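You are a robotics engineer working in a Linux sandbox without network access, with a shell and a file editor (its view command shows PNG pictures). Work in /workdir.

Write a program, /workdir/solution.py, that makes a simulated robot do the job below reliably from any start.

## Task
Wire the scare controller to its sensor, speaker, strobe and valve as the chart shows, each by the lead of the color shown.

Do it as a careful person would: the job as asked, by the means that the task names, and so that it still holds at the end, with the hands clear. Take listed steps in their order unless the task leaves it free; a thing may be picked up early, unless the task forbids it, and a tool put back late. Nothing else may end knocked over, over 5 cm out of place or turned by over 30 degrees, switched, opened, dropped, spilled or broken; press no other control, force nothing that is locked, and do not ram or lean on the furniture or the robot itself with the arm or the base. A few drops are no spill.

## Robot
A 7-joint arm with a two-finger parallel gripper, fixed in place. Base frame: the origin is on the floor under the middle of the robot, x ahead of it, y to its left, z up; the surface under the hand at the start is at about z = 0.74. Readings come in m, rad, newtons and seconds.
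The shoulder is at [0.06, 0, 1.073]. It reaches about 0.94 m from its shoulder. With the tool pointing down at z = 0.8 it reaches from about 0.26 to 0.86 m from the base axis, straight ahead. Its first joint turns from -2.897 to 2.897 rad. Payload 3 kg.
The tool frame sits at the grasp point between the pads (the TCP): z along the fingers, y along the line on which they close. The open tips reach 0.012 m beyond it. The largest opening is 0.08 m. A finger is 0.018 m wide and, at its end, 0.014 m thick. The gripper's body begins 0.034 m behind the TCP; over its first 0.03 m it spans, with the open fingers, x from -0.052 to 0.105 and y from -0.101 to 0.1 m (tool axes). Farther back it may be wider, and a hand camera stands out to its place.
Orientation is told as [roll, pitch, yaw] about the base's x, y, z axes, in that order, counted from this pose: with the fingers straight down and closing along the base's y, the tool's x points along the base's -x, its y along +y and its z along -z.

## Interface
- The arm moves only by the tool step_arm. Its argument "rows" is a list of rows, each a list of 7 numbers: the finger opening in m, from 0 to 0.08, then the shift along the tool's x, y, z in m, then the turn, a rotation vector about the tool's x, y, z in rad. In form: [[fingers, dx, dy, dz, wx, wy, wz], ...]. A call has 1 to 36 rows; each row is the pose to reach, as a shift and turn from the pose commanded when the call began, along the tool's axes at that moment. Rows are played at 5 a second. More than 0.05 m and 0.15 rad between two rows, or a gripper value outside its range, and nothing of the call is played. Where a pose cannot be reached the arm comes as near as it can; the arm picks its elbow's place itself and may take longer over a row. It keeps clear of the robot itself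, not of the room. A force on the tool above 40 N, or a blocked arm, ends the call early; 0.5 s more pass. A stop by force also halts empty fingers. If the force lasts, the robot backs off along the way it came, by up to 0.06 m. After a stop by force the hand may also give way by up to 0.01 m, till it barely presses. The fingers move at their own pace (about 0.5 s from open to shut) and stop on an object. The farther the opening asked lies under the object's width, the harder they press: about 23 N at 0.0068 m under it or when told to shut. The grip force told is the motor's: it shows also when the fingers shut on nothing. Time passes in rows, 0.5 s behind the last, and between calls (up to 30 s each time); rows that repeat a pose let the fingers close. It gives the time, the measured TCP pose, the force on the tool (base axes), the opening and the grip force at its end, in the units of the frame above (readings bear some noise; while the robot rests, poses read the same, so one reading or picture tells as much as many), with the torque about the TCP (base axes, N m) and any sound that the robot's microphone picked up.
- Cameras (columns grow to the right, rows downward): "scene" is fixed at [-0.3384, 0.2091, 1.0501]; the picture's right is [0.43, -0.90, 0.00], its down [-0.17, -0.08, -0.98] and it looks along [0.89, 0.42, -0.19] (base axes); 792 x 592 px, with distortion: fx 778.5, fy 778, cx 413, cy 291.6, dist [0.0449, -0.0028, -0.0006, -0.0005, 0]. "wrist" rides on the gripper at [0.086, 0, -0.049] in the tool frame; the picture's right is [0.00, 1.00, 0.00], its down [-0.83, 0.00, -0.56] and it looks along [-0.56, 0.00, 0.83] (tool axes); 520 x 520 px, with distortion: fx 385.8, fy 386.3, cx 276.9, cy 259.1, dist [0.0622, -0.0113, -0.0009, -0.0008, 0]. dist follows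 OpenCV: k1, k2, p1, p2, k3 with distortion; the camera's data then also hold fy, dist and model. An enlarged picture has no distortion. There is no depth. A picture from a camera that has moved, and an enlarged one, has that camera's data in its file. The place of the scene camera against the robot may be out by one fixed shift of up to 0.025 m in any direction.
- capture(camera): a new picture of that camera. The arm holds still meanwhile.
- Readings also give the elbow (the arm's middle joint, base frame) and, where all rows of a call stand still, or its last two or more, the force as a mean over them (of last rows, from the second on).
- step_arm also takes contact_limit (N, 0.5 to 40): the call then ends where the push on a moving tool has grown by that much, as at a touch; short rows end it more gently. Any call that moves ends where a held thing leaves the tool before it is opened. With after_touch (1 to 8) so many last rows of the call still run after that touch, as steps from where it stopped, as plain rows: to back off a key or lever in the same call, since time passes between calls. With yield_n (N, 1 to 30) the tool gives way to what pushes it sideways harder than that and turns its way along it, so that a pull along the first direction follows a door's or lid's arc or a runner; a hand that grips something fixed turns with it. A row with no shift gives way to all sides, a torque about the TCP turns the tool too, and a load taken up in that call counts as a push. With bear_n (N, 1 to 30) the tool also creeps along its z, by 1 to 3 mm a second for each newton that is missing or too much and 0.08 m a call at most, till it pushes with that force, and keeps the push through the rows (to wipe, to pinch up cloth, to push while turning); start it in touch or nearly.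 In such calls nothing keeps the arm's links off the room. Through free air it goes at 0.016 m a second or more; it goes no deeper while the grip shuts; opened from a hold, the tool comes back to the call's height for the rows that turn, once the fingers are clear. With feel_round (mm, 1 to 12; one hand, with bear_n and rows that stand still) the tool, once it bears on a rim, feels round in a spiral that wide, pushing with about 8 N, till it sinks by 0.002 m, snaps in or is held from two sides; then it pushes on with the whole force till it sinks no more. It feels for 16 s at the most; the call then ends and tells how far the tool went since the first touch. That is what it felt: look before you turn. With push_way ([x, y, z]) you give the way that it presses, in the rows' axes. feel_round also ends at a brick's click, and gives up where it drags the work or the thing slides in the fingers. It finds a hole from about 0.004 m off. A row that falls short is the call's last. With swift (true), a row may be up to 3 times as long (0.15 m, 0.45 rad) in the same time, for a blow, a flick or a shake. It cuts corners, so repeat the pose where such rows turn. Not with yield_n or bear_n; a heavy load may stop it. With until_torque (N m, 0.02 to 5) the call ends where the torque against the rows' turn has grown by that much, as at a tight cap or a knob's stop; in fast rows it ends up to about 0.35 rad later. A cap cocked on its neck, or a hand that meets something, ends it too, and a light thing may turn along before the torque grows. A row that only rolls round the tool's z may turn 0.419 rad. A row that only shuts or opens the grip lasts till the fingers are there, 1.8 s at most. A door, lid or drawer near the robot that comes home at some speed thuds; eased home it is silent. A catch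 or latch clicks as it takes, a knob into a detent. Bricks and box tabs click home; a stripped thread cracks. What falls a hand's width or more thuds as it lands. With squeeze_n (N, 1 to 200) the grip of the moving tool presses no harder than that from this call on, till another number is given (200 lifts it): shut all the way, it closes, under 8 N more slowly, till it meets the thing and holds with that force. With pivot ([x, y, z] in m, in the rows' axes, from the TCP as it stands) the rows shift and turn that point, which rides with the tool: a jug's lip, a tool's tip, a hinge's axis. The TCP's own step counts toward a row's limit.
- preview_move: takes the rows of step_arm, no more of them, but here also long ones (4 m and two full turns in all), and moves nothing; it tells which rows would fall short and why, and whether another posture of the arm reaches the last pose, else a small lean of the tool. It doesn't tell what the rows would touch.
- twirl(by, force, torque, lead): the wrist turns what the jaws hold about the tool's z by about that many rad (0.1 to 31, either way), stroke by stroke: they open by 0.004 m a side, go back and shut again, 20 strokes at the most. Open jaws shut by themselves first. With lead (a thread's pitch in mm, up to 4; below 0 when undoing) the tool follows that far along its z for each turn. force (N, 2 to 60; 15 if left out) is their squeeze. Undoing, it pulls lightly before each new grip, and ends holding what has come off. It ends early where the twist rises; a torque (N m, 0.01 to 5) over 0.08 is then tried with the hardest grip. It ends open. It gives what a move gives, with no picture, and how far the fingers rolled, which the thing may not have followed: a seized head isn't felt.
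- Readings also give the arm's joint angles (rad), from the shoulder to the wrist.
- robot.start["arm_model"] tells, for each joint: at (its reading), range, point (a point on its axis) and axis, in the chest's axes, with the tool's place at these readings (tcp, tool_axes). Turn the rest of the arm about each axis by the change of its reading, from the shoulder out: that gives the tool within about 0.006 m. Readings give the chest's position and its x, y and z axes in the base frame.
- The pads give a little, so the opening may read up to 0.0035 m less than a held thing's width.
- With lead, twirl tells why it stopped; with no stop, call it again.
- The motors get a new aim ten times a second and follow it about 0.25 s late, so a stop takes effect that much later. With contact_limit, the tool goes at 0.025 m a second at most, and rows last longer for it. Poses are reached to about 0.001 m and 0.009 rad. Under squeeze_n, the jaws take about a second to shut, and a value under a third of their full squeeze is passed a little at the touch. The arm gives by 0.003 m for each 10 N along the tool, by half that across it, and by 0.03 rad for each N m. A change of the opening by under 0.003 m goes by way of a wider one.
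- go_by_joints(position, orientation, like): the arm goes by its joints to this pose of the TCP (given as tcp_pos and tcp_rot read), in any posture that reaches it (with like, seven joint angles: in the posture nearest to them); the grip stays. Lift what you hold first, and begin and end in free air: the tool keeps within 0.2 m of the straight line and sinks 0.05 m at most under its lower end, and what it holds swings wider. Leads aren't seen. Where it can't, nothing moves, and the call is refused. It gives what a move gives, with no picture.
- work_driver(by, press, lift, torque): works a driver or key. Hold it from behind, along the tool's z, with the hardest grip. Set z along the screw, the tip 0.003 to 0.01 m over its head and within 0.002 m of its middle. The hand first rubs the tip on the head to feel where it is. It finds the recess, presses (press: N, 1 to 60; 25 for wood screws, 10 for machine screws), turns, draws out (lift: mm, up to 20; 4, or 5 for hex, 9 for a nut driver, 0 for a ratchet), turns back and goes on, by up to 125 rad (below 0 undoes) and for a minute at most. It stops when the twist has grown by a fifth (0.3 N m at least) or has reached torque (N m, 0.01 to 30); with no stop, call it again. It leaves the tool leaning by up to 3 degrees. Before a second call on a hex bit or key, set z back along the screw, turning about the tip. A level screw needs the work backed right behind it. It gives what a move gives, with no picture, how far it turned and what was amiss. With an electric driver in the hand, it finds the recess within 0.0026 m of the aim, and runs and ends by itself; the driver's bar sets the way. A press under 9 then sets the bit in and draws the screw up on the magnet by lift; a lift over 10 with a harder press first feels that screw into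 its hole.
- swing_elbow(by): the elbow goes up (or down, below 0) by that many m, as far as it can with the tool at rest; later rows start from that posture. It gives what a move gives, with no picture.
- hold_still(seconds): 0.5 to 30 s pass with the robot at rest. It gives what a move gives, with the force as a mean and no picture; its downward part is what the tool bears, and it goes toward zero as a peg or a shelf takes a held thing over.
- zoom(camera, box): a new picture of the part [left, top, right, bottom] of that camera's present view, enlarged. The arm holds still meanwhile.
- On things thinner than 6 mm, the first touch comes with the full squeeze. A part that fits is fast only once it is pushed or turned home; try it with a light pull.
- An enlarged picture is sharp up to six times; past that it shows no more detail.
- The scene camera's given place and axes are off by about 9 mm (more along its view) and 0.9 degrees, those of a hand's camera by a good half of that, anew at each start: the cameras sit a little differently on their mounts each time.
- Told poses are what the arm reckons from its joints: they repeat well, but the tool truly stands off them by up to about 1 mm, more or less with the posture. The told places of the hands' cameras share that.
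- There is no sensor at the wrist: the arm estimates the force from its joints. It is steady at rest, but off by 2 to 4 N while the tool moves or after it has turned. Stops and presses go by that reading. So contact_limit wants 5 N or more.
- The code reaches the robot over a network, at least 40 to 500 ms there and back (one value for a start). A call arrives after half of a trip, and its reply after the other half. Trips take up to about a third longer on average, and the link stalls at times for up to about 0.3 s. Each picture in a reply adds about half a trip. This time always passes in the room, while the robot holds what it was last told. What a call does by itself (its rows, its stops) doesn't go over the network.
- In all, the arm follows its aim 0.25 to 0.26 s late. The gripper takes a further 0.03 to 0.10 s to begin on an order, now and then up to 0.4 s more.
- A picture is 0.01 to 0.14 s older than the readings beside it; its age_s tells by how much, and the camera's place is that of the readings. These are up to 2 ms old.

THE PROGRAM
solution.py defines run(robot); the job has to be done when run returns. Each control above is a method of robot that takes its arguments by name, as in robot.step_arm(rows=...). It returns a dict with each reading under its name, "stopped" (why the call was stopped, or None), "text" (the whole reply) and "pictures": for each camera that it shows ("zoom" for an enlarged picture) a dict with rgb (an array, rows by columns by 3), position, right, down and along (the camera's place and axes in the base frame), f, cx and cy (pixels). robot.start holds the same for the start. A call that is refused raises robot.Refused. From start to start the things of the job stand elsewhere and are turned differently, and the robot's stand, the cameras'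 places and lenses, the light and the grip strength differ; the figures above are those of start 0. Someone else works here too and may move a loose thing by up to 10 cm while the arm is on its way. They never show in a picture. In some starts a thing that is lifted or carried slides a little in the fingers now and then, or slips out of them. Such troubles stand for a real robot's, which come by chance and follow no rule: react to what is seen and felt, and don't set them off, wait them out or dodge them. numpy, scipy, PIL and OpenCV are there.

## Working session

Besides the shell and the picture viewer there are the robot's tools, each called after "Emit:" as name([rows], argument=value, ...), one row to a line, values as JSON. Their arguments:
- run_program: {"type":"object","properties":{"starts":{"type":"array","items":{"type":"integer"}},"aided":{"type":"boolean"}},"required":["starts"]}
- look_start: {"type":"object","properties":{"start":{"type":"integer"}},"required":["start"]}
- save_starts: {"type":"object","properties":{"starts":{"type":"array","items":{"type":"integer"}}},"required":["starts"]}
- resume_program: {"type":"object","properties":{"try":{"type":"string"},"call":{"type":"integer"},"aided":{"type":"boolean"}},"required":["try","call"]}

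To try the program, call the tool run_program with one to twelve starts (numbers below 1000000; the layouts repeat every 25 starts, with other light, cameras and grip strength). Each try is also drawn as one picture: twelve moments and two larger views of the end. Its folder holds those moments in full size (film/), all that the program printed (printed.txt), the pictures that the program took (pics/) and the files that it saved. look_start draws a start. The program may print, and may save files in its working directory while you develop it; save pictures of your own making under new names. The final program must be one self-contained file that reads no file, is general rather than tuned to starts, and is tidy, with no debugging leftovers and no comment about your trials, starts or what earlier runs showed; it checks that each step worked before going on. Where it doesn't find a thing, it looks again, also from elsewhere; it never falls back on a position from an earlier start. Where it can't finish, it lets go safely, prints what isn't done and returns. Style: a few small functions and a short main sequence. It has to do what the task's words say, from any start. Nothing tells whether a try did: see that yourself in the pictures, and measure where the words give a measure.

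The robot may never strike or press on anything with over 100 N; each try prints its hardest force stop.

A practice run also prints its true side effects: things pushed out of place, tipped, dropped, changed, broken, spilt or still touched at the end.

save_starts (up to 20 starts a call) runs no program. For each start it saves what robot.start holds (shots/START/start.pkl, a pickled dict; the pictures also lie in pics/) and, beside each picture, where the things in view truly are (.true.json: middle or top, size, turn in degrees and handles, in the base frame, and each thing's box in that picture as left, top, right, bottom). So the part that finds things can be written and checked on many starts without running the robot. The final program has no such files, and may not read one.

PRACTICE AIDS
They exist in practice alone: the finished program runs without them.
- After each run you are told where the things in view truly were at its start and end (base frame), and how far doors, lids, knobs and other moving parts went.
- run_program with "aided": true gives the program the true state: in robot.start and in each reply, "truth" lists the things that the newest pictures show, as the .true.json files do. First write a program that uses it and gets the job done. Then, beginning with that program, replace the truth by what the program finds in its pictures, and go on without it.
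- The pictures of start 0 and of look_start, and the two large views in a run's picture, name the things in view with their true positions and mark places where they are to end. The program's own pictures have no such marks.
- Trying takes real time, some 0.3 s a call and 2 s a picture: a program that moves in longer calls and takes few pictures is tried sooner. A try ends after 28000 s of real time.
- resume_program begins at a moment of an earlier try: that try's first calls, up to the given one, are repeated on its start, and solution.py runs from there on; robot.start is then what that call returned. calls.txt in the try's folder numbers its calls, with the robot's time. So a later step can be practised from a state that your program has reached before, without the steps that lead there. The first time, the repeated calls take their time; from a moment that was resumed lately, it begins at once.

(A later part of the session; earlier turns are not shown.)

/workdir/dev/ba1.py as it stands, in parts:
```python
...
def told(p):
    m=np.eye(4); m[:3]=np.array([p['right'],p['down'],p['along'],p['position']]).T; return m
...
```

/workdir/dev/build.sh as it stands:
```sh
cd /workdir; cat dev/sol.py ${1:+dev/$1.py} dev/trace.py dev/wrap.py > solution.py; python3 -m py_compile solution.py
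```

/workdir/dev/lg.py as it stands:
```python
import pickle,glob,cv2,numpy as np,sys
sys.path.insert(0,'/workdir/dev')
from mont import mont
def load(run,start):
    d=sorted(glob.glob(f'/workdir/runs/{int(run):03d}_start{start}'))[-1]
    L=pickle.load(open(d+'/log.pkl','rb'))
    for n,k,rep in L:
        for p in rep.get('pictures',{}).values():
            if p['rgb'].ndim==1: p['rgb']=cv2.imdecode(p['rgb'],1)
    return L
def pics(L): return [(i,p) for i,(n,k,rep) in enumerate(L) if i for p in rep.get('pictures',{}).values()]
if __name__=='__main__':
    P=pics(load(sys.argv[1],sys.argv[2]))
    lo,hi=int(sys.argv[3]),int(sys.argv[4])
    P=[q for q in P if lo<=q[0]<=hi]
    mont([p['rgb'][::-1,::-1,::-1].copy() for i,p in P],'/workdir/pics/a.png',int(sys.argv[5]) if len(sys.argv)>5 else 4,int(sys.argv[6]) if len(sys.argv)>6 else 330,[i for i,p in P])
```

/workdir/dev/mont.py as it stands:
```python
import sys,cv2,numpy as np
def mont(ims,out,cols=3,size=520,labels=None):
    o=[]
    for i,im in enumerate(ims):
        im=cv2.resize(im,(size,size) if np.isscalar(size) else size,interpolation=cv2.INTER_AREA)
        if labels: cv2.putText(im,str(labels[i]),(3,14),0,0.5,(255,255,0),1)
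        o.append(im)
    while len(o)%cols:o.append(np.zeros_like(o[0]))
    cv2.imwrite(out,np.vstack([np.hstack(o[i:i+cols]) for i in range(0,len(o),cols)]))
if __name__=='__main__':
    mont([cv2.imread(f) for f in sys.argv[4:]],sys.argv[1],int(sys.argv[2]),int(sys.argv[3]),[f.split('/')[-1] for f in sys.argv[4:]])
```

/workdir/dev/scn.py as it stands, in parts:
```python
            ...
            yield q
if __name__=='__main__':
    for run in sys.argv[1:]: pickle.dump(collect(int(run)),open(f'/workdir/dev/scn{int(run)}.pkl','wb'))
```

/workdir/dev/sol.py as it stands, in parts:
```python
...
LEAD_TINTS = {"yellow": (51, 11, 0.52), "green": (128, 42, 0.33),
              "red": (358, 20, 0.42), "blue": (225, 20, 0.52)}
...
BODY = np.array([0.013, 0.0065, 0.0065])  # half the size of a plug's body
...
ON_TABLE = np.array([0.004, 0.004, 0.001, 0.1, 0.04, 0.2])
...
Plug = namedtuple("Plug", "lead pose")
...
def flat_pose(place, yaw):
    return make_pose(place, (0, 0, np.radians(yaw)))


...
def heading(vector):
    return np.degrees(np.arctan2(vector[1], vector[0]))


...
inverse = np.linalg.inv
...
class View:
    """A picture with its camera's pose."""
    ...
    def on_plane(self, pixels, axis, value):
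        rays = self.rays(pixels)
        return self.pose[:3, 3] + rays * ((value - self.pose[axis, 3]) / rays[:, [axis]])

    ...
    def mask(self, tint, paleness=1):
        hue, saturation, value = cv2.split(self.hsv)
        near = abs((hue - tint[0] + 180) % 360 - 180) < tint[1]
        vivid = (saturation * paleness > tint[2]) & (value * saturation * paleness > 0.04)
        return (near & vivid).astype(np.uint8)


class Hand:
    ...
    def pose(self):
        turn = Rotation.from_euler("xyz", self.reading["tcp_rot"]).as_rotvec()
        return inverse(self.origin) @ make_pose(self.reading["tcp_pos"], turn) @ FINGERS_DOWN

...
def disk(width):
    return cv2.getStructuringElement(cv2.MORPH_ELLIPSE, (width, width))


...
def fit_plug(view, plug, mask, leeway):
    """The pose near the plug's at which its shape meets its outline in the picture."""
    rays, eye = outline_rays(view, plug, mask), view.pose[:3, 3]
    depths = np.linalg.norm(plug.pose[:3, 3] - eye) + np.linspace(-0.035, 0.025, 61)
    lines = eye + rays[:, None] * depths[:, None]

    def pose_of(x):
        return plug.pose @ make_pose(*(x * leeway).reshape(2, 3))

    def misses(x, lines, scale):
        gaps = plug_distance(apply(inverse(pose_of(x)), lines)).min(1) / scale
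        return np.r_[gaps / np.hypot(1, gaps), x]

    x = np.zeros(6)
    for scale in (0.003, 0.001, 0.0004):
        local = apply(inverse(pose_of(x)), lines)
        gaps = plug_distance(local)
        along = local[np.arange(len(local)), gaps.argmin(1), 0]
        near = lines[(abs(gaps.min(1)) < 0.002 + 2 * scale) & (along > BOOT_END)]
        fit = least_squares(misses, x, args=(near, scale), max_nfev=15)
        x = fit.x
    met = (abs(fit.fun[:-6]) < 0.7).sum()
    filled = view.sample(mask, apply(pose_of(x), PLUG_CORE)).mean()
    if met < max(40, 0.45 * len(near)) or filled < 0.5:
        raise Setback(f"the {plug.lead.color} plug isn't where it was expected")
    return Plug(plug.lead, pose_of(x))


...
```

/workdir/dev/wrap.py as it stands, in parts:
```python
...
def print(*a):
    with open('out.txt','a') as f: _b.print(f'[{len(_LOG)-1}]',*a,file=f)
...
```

Emit:
run_program(starts=[500002,500003,500004,500008,500010,500011,500013,500014,500017,500018,500021,500022])

```text
start 500002: the program ran to its end; ended at 542 s after 306 calls; force stops 0; side effects: none; picture: runs/039_start500002/film.png
truly, at the start (base frame, m): yellow lead middle [0.273, 0.468, 0.743]; yellow plug middle [0.091, 0.45, 0.746], turned -31.0 degrees; yellow plug middle [0.455, 0.463, 0.746], turned 34.0 degrees; green lead middle [0.367, 0.537, 0.744]; green plug middle [0.19, 0.577, 0.746], turned -69.0 degrees; green plug middle [0.53, 0.459, 0.747], turned -34.0 degrees; red lead middle [0.45, 0.507, 0.743]; red plug middle [0.271, 0.492, 0.746], turned 33.0 degrees; red plug middle [0.63, 0.513, 0.746], turned -1.0 degrees; blue lead middle [0.28, 0.606, 0.743]; blue plug middle [0.1, 0.586, 0.746], turned 23.0 degrees; blue plug middle [0.459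, 0.626, 0.746], turned 10.0 degrees; scrap tray middle [-0.005, 0.57, 0.752], turned 0.0 degrees
truly, at the end (base frame, m): yellow lead middle [0.209, 0.542, 0.758]; yellow plug middle [0.12, 0.629, 0.776], turned 157.0 degrees; yellow plug middle [0.305, 0.629, 0.776], turned -56.0 degrees; green lead middle [0.433, 0.539, 0.758]; green plug middle [0.345, 0.629, 0.776], turned 86.0 degrees; green plug middle [0.515, 0.629, 0.776], turned -89.0 degrees; red lead middle [0.297, 0.538, 0.76]; red plug middle [0.215, 0.627, 0.776], turned 61.0 degrees; red plug middle [0.385, 0.627, 0.776], turned -89.0 degrees; blue lead middle [0.52, 0.542, 0.758]; blue plug middle [0.425, 0.627, 0.776], turned -123.0 degrees; blue plug middle [0.61, 0.627, 0.776], turned -73.0 degrees; wiring chart middle [0.467, 0.909, 0.873], turned 4.0 degrees
All four leads are plugged in.

start 500003: the program ran to its end; ended at 705 s after 379 calls; force stops 0; side effects: none; picture: runs/039_start500003/film.png
truly, at the start (base frame, m): yellow lead middle [0.414, 0.456, 0.743]; yellow plug middle [0.232, 0.432, 0.746], turned -15.0 degrees; yellow plug middle [0.595, 0.48, 0.746], turned 15.0 degrees; green lead middle [0.439, 0.568, 0.743]; green plug middle [0.257, 0.565, 0.747], turned 6.0 degrees; green plug middle [0.621, 0.565, 0.746], turned 13.0 degrees; red lead middle [0.381, 0.392, 0.743]; red plug middle [0.201, 0.374, 0.746], turned 3.0 degrees; red plug middle [0.56, 0.41, 0.746], turned -14.0 degrees; blue lead middle [0.312, 0.571, 0.744]; blue plug middle [0.132, 0.568, 0.746], turned 98.0 degrees; blue plug middle [0.492, 0.58, 0.747], turned 7.0 degrees
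truly, at the end (base frame, m): yellow lead middle [0.209, 0.491, 0.759]; yellow plug middle [0.12, 0.579, 0.776], turned 168.0 degrees; yellow plug middle [0.305, 0.579, 0.776], turned 18.0 degrees; green lead middle [0.433, 0.493, 0.757]; green plug middle [0.345, 0.579, 0.776], turned 180.0 degrees; green plug middle [0.515, 0.579, 0.776], turned -65.0 degrees; red lead middle [0.297, 0.488, 0.761]; red plug middle [0.215, 0.577, 0.776], turned 105.0 degrees; red plug middle [0.385, 0.577, 0.776], turned -52.0 degrees; blue lead middle [0.507, 0.501, 0.756]; blue plug middle [0.425, 0.577, 0.776], turned 111.0 degrees; blue plug middle [0.61, 0.577, 0.776], turned -22.0 degrees; wiring chart middle [0.483, 0.877, 0.873], turned -7.0 degrees
Setback: the green plug isn't held by its sides, reversed
All four leads are plugged in.

start 500004: the program ran to its end; ended at 741 s after 346 calls; force stops 0; side effects: none; picture: runs/039_start500004/film.png
truly, at the start (base frame, m): yellow lead middle [0.286, 0.536, 0.743]; yellow plug middle [0.104, 0.543, 0.746], turned -161.0 degrees; yellow plug middle [0.469, 0.533, 0.746], turned 0.0 degrees; green lead middle [0.297, 0.665, 0.743]; green plug middle [0.115, 0.655, 0.746], turned 12.0 degrees; green plug middle [0.48, 0.676, 0.746], turned 21.0 degrees; red lead middle [0.408, 0.523, 0.744]; red plug middle [0.229, 0.549, 0.747], turned -9.0 degrees; red plug middle [0.588, 0.504, 0.746], turned -43.0 degrees; blue lead middle [0.212, 0.598, 0.743]; blue plug middle [0.032, 0.608, 0.746], turned 14.0 degrees; blue plug middle [0.393, 0.588, 0.746], turned 0.0 degrees
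truly, at the end (base frame, m): yellow lead middle [0.11, 0.591, 0.758]; yellow plug middle [0.02, 0.679, 0.776], turned 114.0 degrees; yellow plug middle [0.205, 0.679, 0.776], turned -7.0 degrees; green lead middle [0.333, 0.589, 0.757]; green plug middle [0.245, 0.679, 0.776], turned 90.0 degrees; green plug middle [0.415, 0.679, 0.776], turned -90.0 degrees; red lead middle [0.197, 0.588, 0.76]; red plug middle [0.115, 0.677, 0.776], turned 60.0 degrees; red plug middle [0.285, 0.677, 0.776], turned -107.0 degrees; blue lead middle [0.421, 0.591, 0.76]; blue plug middle [0.325, 0.677, 0.776], turned 39.0 degrees; blue plug middle [0.51, 0.677, 0.776], turned -98.0 degrees; wiring chart middle [0.384, 0.932, 0.873], turned -6.0 degrees
All four leads are plugged in.

start 500008: the program ran to its end; ended at 569 s after 317 calls; force stops 0; side effects: none; picture: runs/039_start500008/film.png
truly, at the start (base frame, m): yellow lead middle [0.211, 0.413, 0.743]; yellow plug middle [0.029, 0.398, 0.746], turned -9.0 degrees; yellow plug middle [0.393, 0.425, 0.746], turned 6.0 degrees; green lead middle [0.282, 0.534, 0.743]; green plug middle [0.099, 0.547, 0.746], turned 5.0 degrees; green plug middle [0.464, 0.521, 0.746], turned 14.0 degrees; red lead middle [0.395, 0.388, 0.743]; red plug middle [0.215, 0.375, 0.746], turned -37.0 degrees; red plug middle [0.575, 0.38, 0.746], turned -73.0 degrees; blue lead middle [0.367, 0.455, 0.743]; blue plug middle [0.186, 0.446, 0.746], turned 20.0 degrees; blue plug middle [0.547, 0.464, 0.746], turned 6.0 degrees
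truly, at the end (base frame, m): yellow lead middle [0.109, 0.491, 0.758]; yellow plug middle [0.02, 0.579, 0.776], turned 140.0 degrees; yellow plug middle [0.205, 0.579, 0.776], turned -79.0 degrees; green lead middle [0.332, 0.49, 0.757]; green plug middle [0.245, 0.579, 0.776], turned 100.0 degrees; green plug middle [0.415, 0.579, 0.776], turned -65.0 degrees; red lead middle [0.196, 0.488, 0.76]; red plug middle [0.115, 0.577, 0.776], turned 115.0 degrees; red plug middle [0.285, 0.577, 0.776], turned -43.0 degrees; blue lead middle [0.42, 0.491, 0.76]; blue plug middle [0.325, 0.577, 0.776], turned 77.0 degrees; blue plug middle [0.51, 0.577, 0.776], turned 40.0 degrees; wiring chart middle [0.233, 0.872, 0.873], turned 8.0 degrees
Setback: the blue plug isn't held by its ends
All four leads are plugged in.

start 500010: the program ran to its end; ended at 545 s after 281 calls; force stops 0; side effects: none; picture: runs/039_start500010/film.png
truly, at the start (base frame, m): yellow lead middle [0.144, 0.515, 0.743]; yellow plug middle [-0.039, 0.524, 0.746], turned -110.0 degrees; yellow plug middle [0.326, 0.497, 0.747], turned -7.0 degrees; green lead middle [0.261, 0.622, 0.744]; green plug middle [0.081, 0.655, 0.747], turned -18.0 degrees; green plug middle [0.443, 0.608, 0.746], turned 153.0 degrees; red lead middle [0.269, 0.506, 0.743]; red plug middle [0.089, 0.498, 0.746], turned 1.0 degrees; red plug middle [0.45, 0.514, 0.746], turned -25.0 degrees; blue lead middle [0.189, 0.64, 0.743]; blue plug middle [0.013, 0.598, 0.746], turned 174.0 degrees; blue plug middle [0.365, 0.679, 0.746], turned -136.0 degrees; scrap tray middle [-0.105, 0.62, 0.752], turned 0.0 degrees
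truly, at the end (base frame, m): yellow lead middle [0.109, 0.591, 0.758]; yellow plug middle [0.02, 0.679, 0.776], turned 89.0 degrees; yellow plug middle [0.205, 0.679, 0.776], turned 63.0 degrees; green lead middle [0.333, 0.589, 0.758]; green plug middle [0.245, 0.679, 0.776], turned 29.0 degrees; green plug middle [0.415, 0.679, 0.776], turned -69.0 degrees; red lead middle [0.197, 0.588, 0.76]; red plug middle [0.115, 0.677, 0.776], turned 118.0 degrees; red plug middle [0.285, 0.677, 0.776], turned -81.0 degrees; blue lead middle [0.42, 0.591, 0.757]; blue plug middle [0.325, 0.677, 0.776], turned 94.0 degrees; blue plug middle [0.51, 0.677, 0.776], turned -81.0 degrees; wiring chart middle [0.343, 0.917, 0.873], turned 2.0 degrees
All four leads are plugged in.

start 500011: the program ran to its end; ended at 683 s after 315 calls; force stops 0; side effects: none; picture: runs/039_start500011/film.png
truly, at the start (base frame, m): yellow lead middle [0.418, 0.547, 0.743]; yellow plug middle [0.236, 0.524, 0.746], turned -16.0 degrees; yellow plug middle [0.599, 0.571, 0.746], turned 14.0 degrees; green lead middle [0.269, 0.628, 0.743]; green plug middle [0.09, 0.589, 0.746], turned 26.0 degrees; green plug middle [0.449, 0.661, 0.746], turned 56.0 degrees; red lead middle [0.379, 0.513, 0.743]; red plug middle [0.2, 0.489, 0.746], turned 5.0 degrees; red plug middle [0.558, 0.537, 0.746], turned -12.0 degrees; blue lead middle [0.241, 0.627, 0.744]; blue plug middle [0.071, 0.685, 0.746], turned -137.0 degrees; blue plug middle [0.413, 0.574, 0.746], turned 142.0 degrees
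truly, at the end (base frame, m): yellow lead middle [0.209, 0.591, 0.758]; yellow plug middle [0.12, 0.679, 0.776], turned 97.0 degrees; yellow plug middle [0.305, 0.679, 0.776], turned -45.0 degrees; green lead middle [0.433, 0.589, 0.757]; green plug middle [0.345, 0.679, 0.776], turned 80.0 degrees; green plug middle [0.515, 0.679, 0.776], turned -74.0 degrees; red lead middle [0.297, 0.588, 0.759]; red plug middle [0.215, 0.677, 0.776], turned 86.0 degrees; red plug middle [0.385, 0.677, 0.776], turned -67.0 degrees; blue lead middle [0.521, 0.591, 0.761]; blue plug middle [0.425, 0.677, 0.776], turned 29.0 degrees; blue plug middle [0.61, 0.677, 0.776], turned -178.0 degrees; wiring chart middle [0.455, 0.979, 0.873], turned 1.0 degrees
All four leads are plugged in.

start 500013: the program ran to its end; ended at 1724 s after 759 calls; force stops 0; side effects: none; picture: runs/039_start500013/film.png
truly, at the start (base frame, m): yellow lead middle [0.236, 0.513, 0.743]; yellow plug middle [0.055, 0.486, 0.746], turned -14.0 degrees; yellow plug middle [0.417, 0.54, 0.746], turned 16.0 degrees; green lead middle [0.36, 0.628, 0.743]; green plug middle [0.177, 0.638, 0.746], turned 13.0 degrees; green plug middle [0.543, 0.623, 0.746], turned 8.0 degrees; red lead middle [0.332, 0.463, 0.743]; red plug middle [0.151, 0.461, 0.746], turned -2.0 degrees; red plug middle [0.513, 0.465, 0.746], turned -19.0 degrees; blue lead middle [0.253, 0.654, 0.743]; blue plug middle [0.072, 0.663, 0.746], turned 21.0 degrees; blue plug middle [0.432, 0.633, 0.746], turned 36.0 degrees
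truly, at the end (base frame, m): yellow lead middle [0.267, 0.512, 0.743]; yellow plug middle [0.084, 0.516, 0.746], turned -27.0 degrees; yellow plug middle [0.45, 0.508, 0.746], turned 21.0 degrees; green lead middle [0.385, 0.487, 0.743]; green plug middle [0.202, 0.493, 0.746], turned 6.0 degrees; green plug middle [0.568, 0.485, 0.747], turned -175.0 degrees; red lead middle [0.332, 0.463, 0.743]; red plug middle [0.151, 0.461, 0.746], turned -2.0 degrees; red plug middle [0.513, 0.465, 0.746], turned -19.0 degrees; blue lead middle [0.479, 0.559, 0.751]; blue plug middle [0.319, 0.566, 0.746], turned 68.0 degrees; blue plug middle [0.56, 0.674, 0.775], turned -63.0 degrees
Setback: the blue plug isn't where it was expected
Setback: the blue plug isn't where it was expected
Setback: the blue plug isn't where it was expected
Setback: the blue plug isn't where it was expected
Setback: the blue plug isn't where it was expected
Setback: the blue plug isn't where it was expected
Setback: the blue plug isn't where it was expected
Setback: the blue plug isn't where it was expected
Setback: the blue plug isn't where it was expected
Setback: the blue plug isn't where it was expected
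Setback: the blue plug isn't where it was expected
Setback: the blue plug isn't where it was expected
Setback: the blue plug isn't where it was expected
Setback: the blue plug isn't where it was expected
Setback: the blue plug isn't where it was expected
Setback: the blue plug isn't where it was expected
Setback: the blue plug isn't where it was expected
Setback: the blue plug isn't where it was expected
Setback: the blue plug isn't where it was expected
Setback: the blue plug isn't where it was expected
Setback: the blue plug isn't where it was expected
Setback: the blue plug isn't where it was expected
Setback: the blue plug isn't where it was expected
Setback: the blue plug isn't where it was expected
Setback: the blue plug isn't where it was expected
Setback: the blue plug isn't where it was expected
Setback: the blue plug isn't where it was expected
Setback: the blue plug isn't where it was expected
Setback: the blue plug isn't where it was expected
Setback: the blue plug isn't where it was expected
Setback: the blue plug isn't where it was expected
Setback: the blue plug isn't where it was expected
Setback: the blue plug isn't where it was expected
Setback: the blue plug isn't where it was expected
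Setback: the blue plug isn't where it was expected
Setback: the blue plug isn't where it was expected
Not plugged in: AUDIO, OUT 1, OUT 2, SENSOR, SPEAKER, STROBE, TRIG

start 500014: the program ran to its end; ended at 526 s after 279 calls; force stops 0; side effects: none; picture: runs/039_start500014/film.png
truly, at the start (base frame, m): yellow lead middle [0.178, 0.412, 0.743]; yellow plug middle [-0.004, 0.395, 0.746], turned -17.0 degrees; yellow plug middle [0.36, 0.43, 0.746], turned 13.0 degrees; green lead middle [0.367, 0.542, 0.743]; green plug middle [0.186, 0.512, 0.747], turned 12.0 degrees; green plug middle [0.548, 0.57, 0.746], turned 103.0 degrees; red lead middle [0.265, 0.377, 0.743]; red plug middle [0.084, 0.362, 0.746], turned 2.0 degrees; red plug middle [0.445, 0.392, 0.746], turned -15.0 degrees; blue lead middle [0.273, 0.503, 0.743]; blue plug middle [0.096, 0.534, 0.746], turned -7.0 degrees; blue plug middle [0.451, 0.469, 0.746], turned -2.0 degrees; scrap tray middle [-0.105, 0.52, 0.752], turned 0.0 degrees
truly, at the end (base frame, m): yellow lead middle [0.109, 0.491, 0.759]; yellow plug middle [0.02, 0.579, 0.776], turned 119.0 degrees; yellow plug middle [0.205, 0.579, 0.776], turned -176.0 degrees; green lead middle [0.333, 0.489, 0.758]; green plug middle [0.245, 0.579, 0.776], turned 59.0 degrees; green plug middle [0.415, 0.579, 0.776], turned -32.0 degrees; red lead middle [0.196, 0.488, 0.76]; red plug middle [0.115, 0.577, 0.776], turned 37.0 degrees; red plug middle [0.285, 0.577, 0.776], turned -2.0 degrees; blue lead middle [0.42, 0.491, 0.758]; blue plug middle [0.325, 0.577, 0.776], turned 78.0 degrees; blue plug middle [0.51, 0.577, 0.776], turned -89.0 degrees; wiring chart middle [0.395, 0.864, 0.873],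 turned -2.0 degrees
All four leads are plugged in.

start 500017: the program ran to its end; ended at 637 s after 326 calls; force stops 0; side effects: none; picture: runs/039_start500017/film.png
truly, at the start (base frame, m): yellow lead middle [0.184, 0.579, 0.743]; yellow plug middle [0.002, 0.562, 0.746], turned -18.0 degrees; yellow plug middle [0.366, 0.597, 0.746], turned 12.0 degrees; green lead middle [0.293, 0.621, 0.743]; green plug middle [0.11, 0.61, 0.746], turned 12.0 degrees; green plug middle [0.475, 0.631, 0.746], turned 21.0 degrees; red lead middle [0.27, 0.459, 0.743]; red plug middle [0.09, 0.452, 0.746], turned -1.0 degrees; red plug middle [0.451, 0.466, 0.746], turned -17.0 degrees; blue lead middle [0.218, 0.527, 0.743]; blue plug middle [0.037, 0.528, 0.746], turned 17.0 degrees; blue plug middle [0.399, 0.526, 0.746], turned 3.0 degrees
truly, at the end (base frame, m): yellow lead middle [0.109, 0.541, 0.758]; yellow plug middle [0.02, 0.629, 0.776], turned 139.0 degrees; yellow plug middle [0.205, 0.629, 0.776], turned -63.0 degrees; green lead middle [0.334, 0.539, 0.757]; green plug middle [0.245, 0.629, 0.776], turned 146.0 degrees; green plug middle [0.415, 0.629, 0.776], turned -121.0 degrees; red lead middle [0.198, 0.538, 0.759]; red plug middle [0.115, 0.627, 0.776], turned 87.0 degrees; red plug middle [0.286, 0.626, 0.775], turned -40.0 degrees; blue lead middle [0.421, 0.54, 0.759]; blue plug middle [0.325, 0.627, 0.775], turned 97.0 degrees; blue plug middle [0.51, 0.626, 0.775], turned -51.0 degrees; wiring chart middle [0.248, 0.93, 0.873], turned -21.0 degrees
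All four leads are plugged in.

start 500018: the program ran to its end; ended at 560 s after 278 calls; force stops 0; side effects: none; picture: runs/039_start500018/film.png
truly, at the start (base frame, m): yellow lead middle [0.259, 0.494, 0.743]; yellow plug middle [0.078, 0.471, 0.746], turned -95.0 degrees; yellow plug middle [0.441, 0.517, 0.746], turned 55.0 degrees; green lead middle [0.395, 0.642, 0.743]; green plug middle [0.216, 0.68, 0.746], turned -3.0 degrees; green plug middle [0.574, 0.603, 0.746], turned 6.0 degrees; red lead middle [0.401, 0.502, 0.743]; red plug middle [0.221, 0.504, 0.747], turned -9.0 degrees; red plug middle [0.581, 0.515, 0.746], turned 74.0 degrees; blue lead middle [0.249, 0.545, 0.743]; blue plug middle [0.071, 0.515, 0.746], turned 27.0 degrees; blue plug middle [0.428, 0.575, 0.746], turned 13.0 degrees
truly, at the end (base frame, m): yellow lead middle [0.159, 0.591, 0.761]; yellow plug middle [0.07, 0.679, 0.776], turned 72.0 degrees; yellow plug middle [0.255, 0.679, 0.776], turned -116.0 degrees; green lead middle [0.383, 0.59, 0.757]; green plug middle [0.295, 0.679, 0.776], turned 109.0 degrees; green plug middle [0.465, 0.679, 0.776], turned -61.0 degrees; red lead middle [0.246, 0.589, 0.759]; red plug middle [0.165, 0.677, 0.776], turned 146.0 degrees; red plug middle [0.335, 0.677, 0.776], turned 103.0 degrees; blue lead middle [0.47, 0.591, 0.76]; blue plug middle [0.375, 0.677, 0.776], turned -162.0 degrees; blue plug middle [0.56, 0.677, 0.776], turned -94.0 degrees; wiring chart middle [0.273, 0.962, 0.873], turned -15.0 degrees
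All four leads are plugged in.

start 500021: the program ran to its end; ended at 694 s after 400 calls; force stops 0; side effects: none; picture: runs/039_start500021/film.png
truly, at the start (base frame, m): yellow lead middle [0.184, 0.509, 0.743]; yellow plug middle [0.004, 0.529, 0.746], turned 1.0 degrees; yellow plug middle [0.364, 0.489, 0.746], turned -8.0 degrees; green lead middle [0.222, 0.624, 0.743]; green plug middle [0.039, 0.619, 0.746], turned 10.0 degrees; green plug middle [0.405, 0.629, 0.746], turned 20.0 degrees; red lead middle [0.356, 0.545, 0.743]; red plug middle [0.175, 0.547, 0.746], turned -4.0 degrees; red plug middle [0.537, 0.543, 0.746], turned -20.0 degrees; blue lead middle [0.272, 0.495, 0.744]; blue plug middle [0.097, 0.532, 0.746], turned 21.0 degrees; blue plug middle [0.447, 0.461, 0.746], turned -71.0 degrees; scrap tray middle [-0.105, 0.57, 0.752], turned 0.0 degrees
truly, at the end (base frame, m): yellow lead middle [0.111, 0.541, 0.758]; yellow plug middle [0.02, 0.629, 0.776], turned 167.0 degrees; green lead middle [0.333, 0.539, 0.757]; green plug middle [0.245, 0.629, 0.776], turned 94.0 degrees; green plug middle [0.415, 0.629, 0.776], turned -75.0 degrees; red lead middle [0.197, 0.538, 0.761]; red plug middle [0.115, 0.627, 0.777], turned -88.0 degrees; red plug middle [0.285, 0.627, 0.776], turned -100.0 degrees; blue lead middle [0.421, 0.54, 0.759]; blue plug middle [0.325, 0.627, 0.776], turned 113.0 degrees; blue plug middle [0.51, 0.627, 0.775], turned -103.0 degrees; wiring chart middle [0.356, 0.87, 0.873], turned 8.0 degrees
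All four leads are plugged in.

start 500022: the program ran to its end; ended at 576 s after 304 calls; force stops 0; side effects: none; picture: runs/039_start500022/film.png
truly, at the start (base frame, m): yellow lead middle [0.306, 0.607, 0.744]; yellow plug middle [0.125, 0.597, 0.746], turned 20.0 degrees; yellow plug middle [0.488, 0.617, 0.746], turned 90.0 degrees; green lead middle [0.173, 0.626, 0.744]; green plug middle [-0.01, 0.613, 0.746], turned -2.0 degrees; green plug middle [0.354, 0.646, 0.747], turned 8.0 degrees; red lead middle [0.245, 0.49, 0.743]; red plug middle [0.065, 0.484, 0.746], turned -1.0 degrees; red plug middle [0.426, 0.497, 0.746], turned -17.0 degrees; blue lead middle [0.303, 0.616, 0.743]; blue plug middle [0.129, 0.659, 0.746], turned -17.0 degrees; blue plug middle [0.475, 0.564, 0.746], turned -22.0 degrees; scrap tray middle [-0.155, 0.62, 0.752], turned 0.0 degrees
truly, at the end (base frame, m): yellow lead middle [0.059, 0.591, 0.758]; yellow plug middle [-0.03, 0.679, 0.776], turned 82.0 degrees; yellow plug middle [0.155, 0.679, 0.776], turned 130.0 degrees; green lead middle [0.284, 0.589, 0.758]; green plug middle [0.195, 0.679, 0.776], turned 107.0 degrees; green plug middle [0.365, 0.679, 0.776], turned -114.0 degrees; red lead middle [0.147, 0.588, 0.759]; red plug middle [0.065, 0.677, 0.776], turned 87.0 degrees; red plug middle [0.235, 0.677, 0.775], turned -98.0 degrees; blue lead middle [0.37, 0.591, 0.758]; blue plug middle [0.275, 0.677, 0.776], turned -88.0 degrees; blue plug middle [0.46, 0.677, 0.776], turned -49.0 degrees; wiring chart middle [0.228, 0.965, 0.873], turned -2.0 degrees
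All four leads are plugged in.
```

```bash
cd /workdir; ls runs/039_start500013/pics | grep -c png; ls runs/039_start500013/pics | grep png | tr '\n' ' ' | cut -c1-1200; python3 - <<'E'
import cv2,glob,numpy as np,json
fs=sorted(glob.glob('runs/039_start500013/pics/*zoom*.png'))
sel=[f for f in fs if json.load(open(f[:-4]+'.json'))['f']>1000]
print(len(fs),len(sel))
ims=[]
for f in sel[:24]:
    im=cv2.resize(cv2.imread(f),(220,220)); cv2.putText(im,f.split('/')[-1][:4],(2,14),0,.5,(255,255,0)); ims.append(im)
while len(ims)%6: ims.append(ims[0]*0)
cv2.imwrite('pics/a.png',np.vstack([np.hstack(ims[i:i+6]) for i in range(0,len(ims),6)]))
E
```

```text
195
000_scene.png 000_wrist.png 002_wrist.png 005_wrist.png 007_wrist.png 010_wrist.png 012_wrist.png 015_wrist.png 017_wrist.png 020_wrist.png 022_wrist.png 025_wrist.png 027_zoom.png 028_zoom.png 031_zoom.png 050_zoom.png 051_zoom.png 055_zoom.png 076_zoom.png 077_zoom.png 080_zoom.png 099_zoom.png 100_zoom.png 103_zoom.png 121_zoom.png 122_zoom.png 124_zoom.png 142_zoom.png 143_zoom.png 145_zoom.png 164_zoom.png 165_zoom.png 167_zoom.png 177_zoom.png 188_zoom.png 189_zoom.png 191_zoom.png 198_zoom.png 199_zoom.png 201_zoom.png 208_zoom.png 209_zoom.png 211_zoom.png 230_zoom.png 231_zoom.png 233_zoom.png 239_zoom.png 240_zoom.png 243_zoom.png 249_zoom.png 250_zoom.png 253_zoom.png 269_zoom.png 270_zoom.png 272_zoom.png 277_zoom.png 279_zoom.png 281_zoom.png 286_zoom.png 287_zoom.png 290_zoom.png 307_zoom.png 308_zoom.png 310_zoom.png 315_zoom.png 316_zoom.png 319_zoom.png 324_zoom.png 325_zoom.png 327_zoom.png 343_zoom.png 344_zoom.png 346_zoom.png 352_zoom.png 353_zoom.png 355_zoom.png 360_zoom.png 361_zoom.png 363_zoom.png 379_zoom.png 380_zoom.png 382_zoom.png 388_zoom.png 389_zoom.png 391_zoom.png 396_zoom.png 397_zoom.png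 399_zoom.png 415_zoom.png 416_zoom.png 418_zoom.png 424_z
183 61
```

View /workdir/pics/a.png

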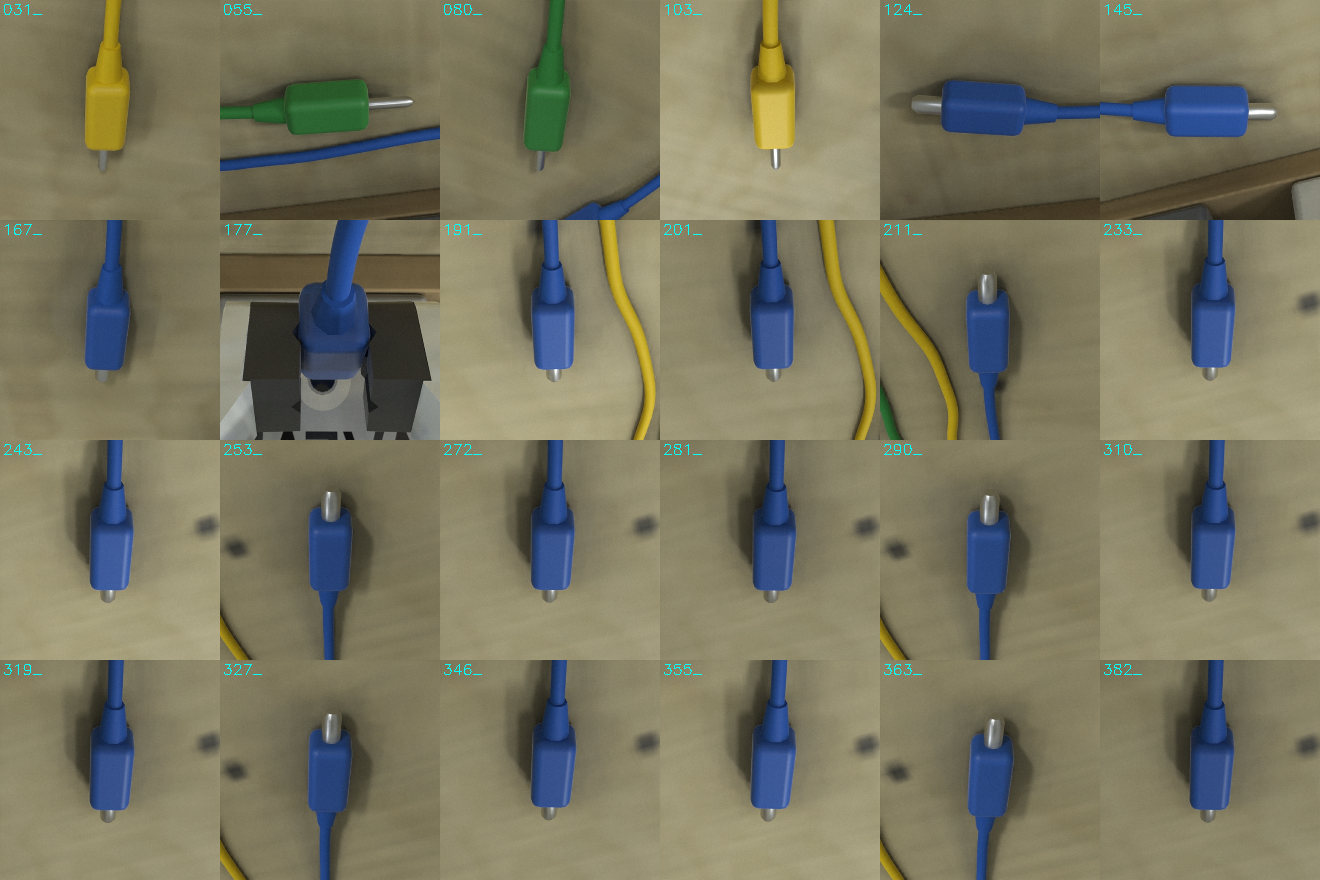

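```bash
cd /workdir; sh dev/build.sh up; cat runs/039_start500013/pics/191_zoom.json; cat dev/ld.py
```

```text
{"position": [0.3812, 0.5193, 0.8684], "right": [-0.1725, -0.985, 0.0008], "down": [-0.6007, 0.1059, 0.7924], "along": [-0.7806, 0.1361, -0.61], "f": 1170.0, "cx": 229.5, "cy": 523.4, "age_s": 0.015}import sys,pickle,glob; sys.path.insert(0,'/workdir/dev')
import lg
from sol import *
from mont import mont
leads=[Lead(c,*r) for c,r in zip(['yellow','green','red','blue'],CHART_ROWS)]
def ld(run,s):
    L=lg.load(run,s)
    class R: start=L[0][2]
    h=Hand(R); h.origin,h.mount_error,h.gains=pickle.load(open(f'/workdir/runs/{run:03d}_start{s}/cal.pkl','rb'))
    V=lambda i:h.placed(list(L[i][2]['pictures'].values())[0])
    return L,h,V
def show(ims,name='a'):
    cv2.imwrite(f'/workdir/pics/{name}.png',(np.clip(ims,0,1)[...,::-1]*255).astype(np.uint8))
```

Emit:
run_program(starts=[500013])

```text
start 500013: the program ran to its end; ended at 35 s after 23 calls; force stops 0; side effects: none; picture: runs/040_start500013/film.png
truly, at the start (base frame, m): yellow lead middle [0.236, 0.513, 0.743]; yellow plug middle [0.055, 0.486, 0.746], turned -14.0 degrees; yellow plug middle [0.417, 0.54, 0.746], turned 16.0 degrees; green lead middle [0.36, 0.628, 0.743]; green plug middle [0.177, 0.638, 0.746], turned 13.0 degrees; green plug middle [0.543, 0.623, 0.746], turned 8.0 degrees; red lead middle [0.332, 0.463, 0.743]; red plug middle [0.151, 0.461, 0.746], turned -2.0 degrees; red plug middle [0.513, 0.465, 0.746], turned -19.0 degrees; blue lead middle [0.253, 0.654, 0.743]; blue plug middle [0.072, 0.663, 0.746], turned 21.0 degrees; blue plug middle [0.432, 0.633, 0.746], turned 36.0 degrees
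truly, at the end (base frame, m): yellow lead middle [0.236, 0.513, 0.743]; yellow plug middle [0.055, 0.486, 0.746], turned -14.0 degrees; yellow plug middle [0.417, 0.54, 0.746], turned 16.0 degrees; green lead middle [0.36, 0.628, 0.743]; green plug middle [0.177, 0.638, 0.746], turned 13.0 degrees; green plug middle [0.543, 0.623, 0.746], turned 8.0 degrees; red lead middle [0.332, 0.463, 0.743]; red plug middle [0.151, 0.461, 0.746], turned -2.0 degrees; red plug middle [0.513, 0.465, 0.746], turned -19.0 degrees; blue lead middle [0.253, 0.654, 0.743]; blue plug middle [0.072, 0.663, 0.746], turned 21.0 degrees; blue plug middle [0.432, 0.633, 0.746], turned 36.0 degrees
```

```bash
cd /workdir; cp dev/sol.py solution.py; grep -h CAL runs/040_*/out.txt; grep -h CAL runs/0[123]*/out.txt | sed 's/.*\[\(.*\)\]$/\1/' | sort -u | sort -n | sed -n '1,3p;$p'; grep -h CAL runs/0[123]*/out.txt | sed 's/.*\[\(.*\)\]$/\1/' | sort -k3 -n | head -5;  cd dev; python3 - <<'E'
from sol import *
import pickle,json
o,m,g=pickle.load(open('../runs/040_start500013/cal.pkl','rb'))
rows=[]
for n in (124,167,191,211,233,243):
    f=f'../runs/039_start500013/pics/{n}_zoom'
    p=json.load(open(f+'.json')); p['rgb']=cv2.imread(f+'.png')[...,::-1]
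    v=View(p,g); h=len(v.rgb)
    print(n,v.rgb.shape,np.round(v.hsv[h//2+25,h//2],2),np.round(v.hsv[50,50],2))
    col=[(v.rgb[...,::-1].clip(0,1)*255).astype(np.uint8)]+[cv2.cvtColor(v.mask(LEAD_TINTS['blue'],k)*255,cv2.COLOR_GRAY2BGR) for k in (1,1.4)]
    rows.append(np.vstack([cv2.resize(c,(200,200)) for c in col]))
cv2.imwrite('../pics/a.png',np.hstack(rows))
E
```

```text
[18] CAL [0.3139 0.6898 0.7396] 0.07 [0.99 0.98 1.02]
0.9  0.99 1.14
0.91 0.99 1.11
0.91 1.   1.11
1.04 0.99 0.97
1.04 0.99 0.97
1.04 0.99 0.97
1.   1.01 0.99
1.01 1.   0.99
1.02 0.98 0.99
124 (520, 520, 3) [220.72   0.7    0.46] [45.89  0.24  0.48]
167 (520, 520, 3) [221.33   0.7    0.5 ] [45.29  0.24  0.5 ]
191 (520, 520, 3) [223.28   0.57   0.66] [45.57  0.24  0.61]
211 (520, 520, 3) [222.04   0.69   0.5 ] [44.58  0.25  0.52]
233 (520, 520, 3) [222.51   0.62   0.6 ] [42.58  0.28  0.56]
243 (520, 520, 3) [222.45   0.62   0.61] [44.17  0.26  0.58]
```

View /workdir/pics/a.png

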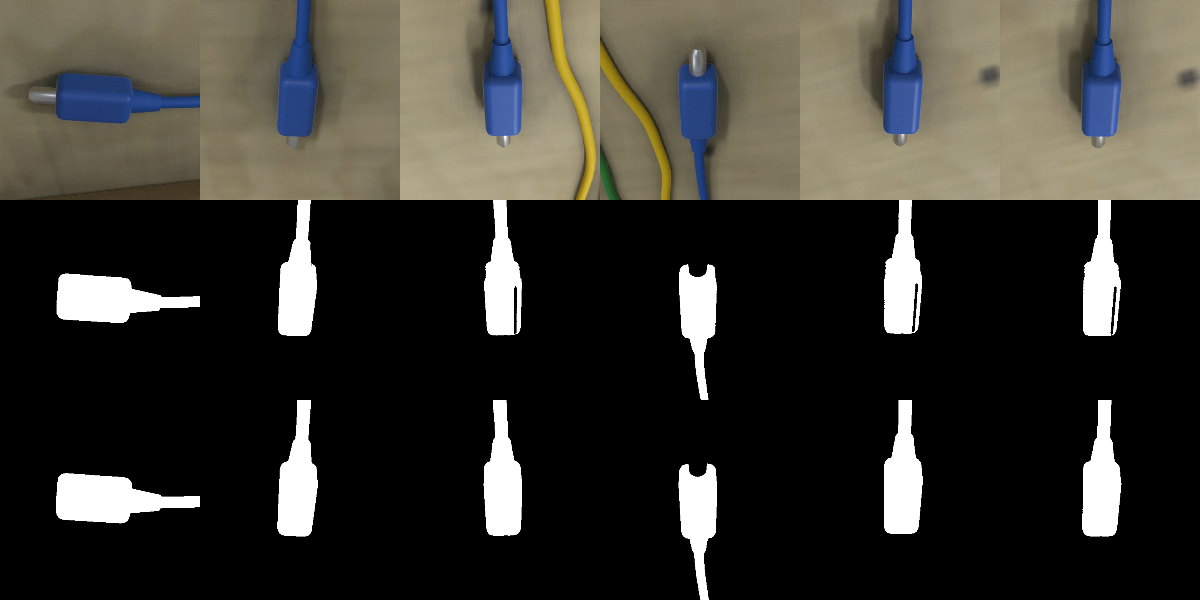

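```bash
cd /workdir/dev; nproc; cat > cl.py <<'E'
# cache of all close-ups of plugs on the table: (run,start,call,color,prior pose,picture,cal)
from ld import *
import re,json,multiprocessing as mp
def one(d):
    run,s=map(int,re.findall(r'(\d+)_start(\d+)',d)[0]); out=[]
    try: L=pickle.load(open(d+'/log.pkl','rb')); cal=pickle.load(open(d+'/cal.pkl','rb'))
    except Exception: return out
    plugs=[]
    for l in open(d+'/out.txt'):
        m=re.match(r'\[(\d+)\] (SCENE|CHOOSE) (\w+)',l)
        if not m: continue
        if m[2]=='SCENE': plugs=re.findall(r'(\w)\((-?\d+),(-?\d+),(-?\d+)\)',l); continue
        if ' cord ' in l: continue
        xy=np.array(re.search(r'\[([^\]]*)\] yaw',l)[1].split(),float)[:2]
        c=[np.array(p[1:],float) for p in plugs if p[0]==m[3][0]]
        if not c: continue
        p=min(c,key=lambda p:np.linalg.norm(p[:2]-xy))
        if np.linalg.norm(p[:2]-xy)>12: continue
        for i in range(int(m[1])+1,min(int(m[1])+4,len(L))):
            if L[i][0]=='zoom':
                out.append((run,s,i,m[3],flat_pose((p[0]/1e3,p[1]/1e3,BODY[2]),p[2]),L[i][2]['pictures']['zoom'],cal)); break
    return out
def view(e):
    p=dict(e[5]); p['rgb']=cv2.imdecode(p['rgb'],1); o,m,g=e[6]; v=View(p,g); v.pose=inverse(o)@v.told@m
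    return v,Plug([l for l in leads if l.color==e[3]][0],e[4])
if __name__=='__main__':
    ds=[d for r in (17,18,19,20,21,22,38) for d in sorted(glob.glob(f'../runs/{r:03d}_*'))]
    E=sum(mp.Pool(4).map(one,ds),[])
    cal=pickle.load(open('../runs/040_start500013/cal.pkl','rb'))
    for n in (191,201,233,243,272,281,310,319):
        f=f'../runs/039_start500013/pics/{n}_zoom'; p=json.load(open(f+'.json')); p['rgb']=cv2.imencode('.png',cv2.imread(f+'.png')[...,::-1])[1].ravel()
        v,_=view((0,0,0,'blue',None,p,cal)); x=v.on_plane([(260,260)],2,BODY[2])[0]
        E.append((39,500013,n,'blue',flat_pose(x,heading(v.pose[:3,2])),p,cal))
    pickle.dump(E,open('close.pkl','wb')); print(len(E))
E
python3 cl.py
cat > cl2.py <<'E'
import os; os.environ['OMP_NUM_THREADS']=os.environ['OPENBLAS_NUM_THREADS']='1'
from cl import *
import sol,inspect
src=inspect.getsource(sol.fit_plug); src=src[:src.index('    if met <')]+'    return pose_of(x),met,len(near),filled\n'
exec(src)
def one(e):
    v,plug=view(e); t=LEAD_TINTS[e[3]]; r=[]
    for m in (v.mask(t),v.mask(t,1.3),cv2.morphologyEx(v.mask(t),cv2.MORPH_CLOSE,disk(15))):
        try: r.append(fit_plug(v,plug,m,ON_TABLE))
        except Exception: r.append((plug.pose,0,1,0))
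    return e[:4],r
if __name__=='__main__':
    E=pickle.load(open('close.pkl','rb')); pickle.dump(mp.Pool().map(one,E,8),open('close_r.pkl','wb'))
E
time python3 cl2.py
cat > cl3.py <<'E'
from cl import *
R=pickle.load(open('close_r.pkl','rb')); K=len(R[0][1])
ok=lambda f:f[1]>=max(40,.45*f[2]) and f[3]>=.5
for c in LEAD_TINTS:
    for k in range(K):
        S=[r for e,r in R if e[3]==c]; q=[r[k][1]/max(r[k][2],1) for r in S]
        d=[np.linalg.norm((r[k][0]-r[0][0])[:3,3])*1e3 for r in S if ok(r[0]) and ok(r[k])]
        print(c,k,len(S),'fail',sum(not ok(r[k]) for r in S),'ratio',np.round(np.percentile(q,[1,5,25,50]),2),'d',np.round(np.percentile(d,[50,95,100]),2))
for e,r in R:
    if not all(map(ok,r)): print(e,[(int(f[1]),f[2],round(float(f[3]),1)) for f in r])
E
python3 cl3.py
```

```text
2
1198
yellow 0 250 fail 0 ratio [0.86 0.89 0.92 0.93] d [0. 0. 0.]
yellow 1 250 fail 0 ratio [0.8  0.85 0.9  0.92] d [1.05 2.76 3.32]
yellow 2 250 fail 0 ratio [0.84 0.89 0.92 0.93] d [0.14 0.84 1.32]
green 0 353 fail 0 ratio [0.7  0.85 0.92 0.94] d [0. 0. 0.]
green 1 353 fail 0 ratio [0.7  0.88 0.93 0.94] d [0.75 2.05 2.43]
green 2 353 fail 0 ratio [0.71 0.84 0.93 0.94] d [0.14 0.96 1.63]
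red 0 244 fail 0 ratio [0.81 0.91 0.93 0.93] d [0. 0. 0.]
red 1 244 fail 0 ratio [0.78 0.89 0.93 0.93] d [0.33 1.12 2.2 ]
red 2 244 fail 0 ratio [0.78 0.87 0.93 0.94] d [0.11 0.85 1.04]
blue 0 351 fail 9 ratio [0.4  0.59 0.8  0.86] d [0. 0. 0.]
blue 1 351 fail 0 ratio [0.79 0.85 0.89 0.92] d [0.9  2.01 3.04]
blue 2 351 fail 0 ratio [0.62 0.71 0.81 0.87] d [0.31 1.19 2.53]
(21, 84, 229, 'blue') [(86, 198, 0.9), (121, 164, 1.0), (92, 160, 1.0)]
(38, 1091, 205, 'blue') [(98, 228, 1.0), (123, 147, 1.0), (99, 154, 1.0)]
(39, 500013, 191, 'blue') [(95, 235, 1.0), (145, 163, 1.0), (112, 160, 1.0)]
(39, 500013, 233, 'blue') [(104, 239, 1.0), (154, 167, 1.0), (129, 164, 1.0)]
(39, 500013, 243, 'blue') [(93, 235, 1.0), (145, 163, 1.0), (113, 162, 1.0)]
(39, 500013, 272, 'blue') [(89, 236, 1.0), (149, 163, 1.0), (124, 161, 1.0)]
(39, 500013, 281, 'blue') [(93, 233, 1.0), (146, 163, 1.0), (118, 161, 1.0)]
(39, 500013, 310, 'blue') [(95, 235, 1.0), (142, 163, 1.0), (121, 160, 1.0)]
(39, 500013, 319, 'blue') [(105, 234, 1.0), (150, 164, 1.0), (115, 163, 1.0)]
real	8m56.690s
user	17m26.900s
sys	0m3.602s
```

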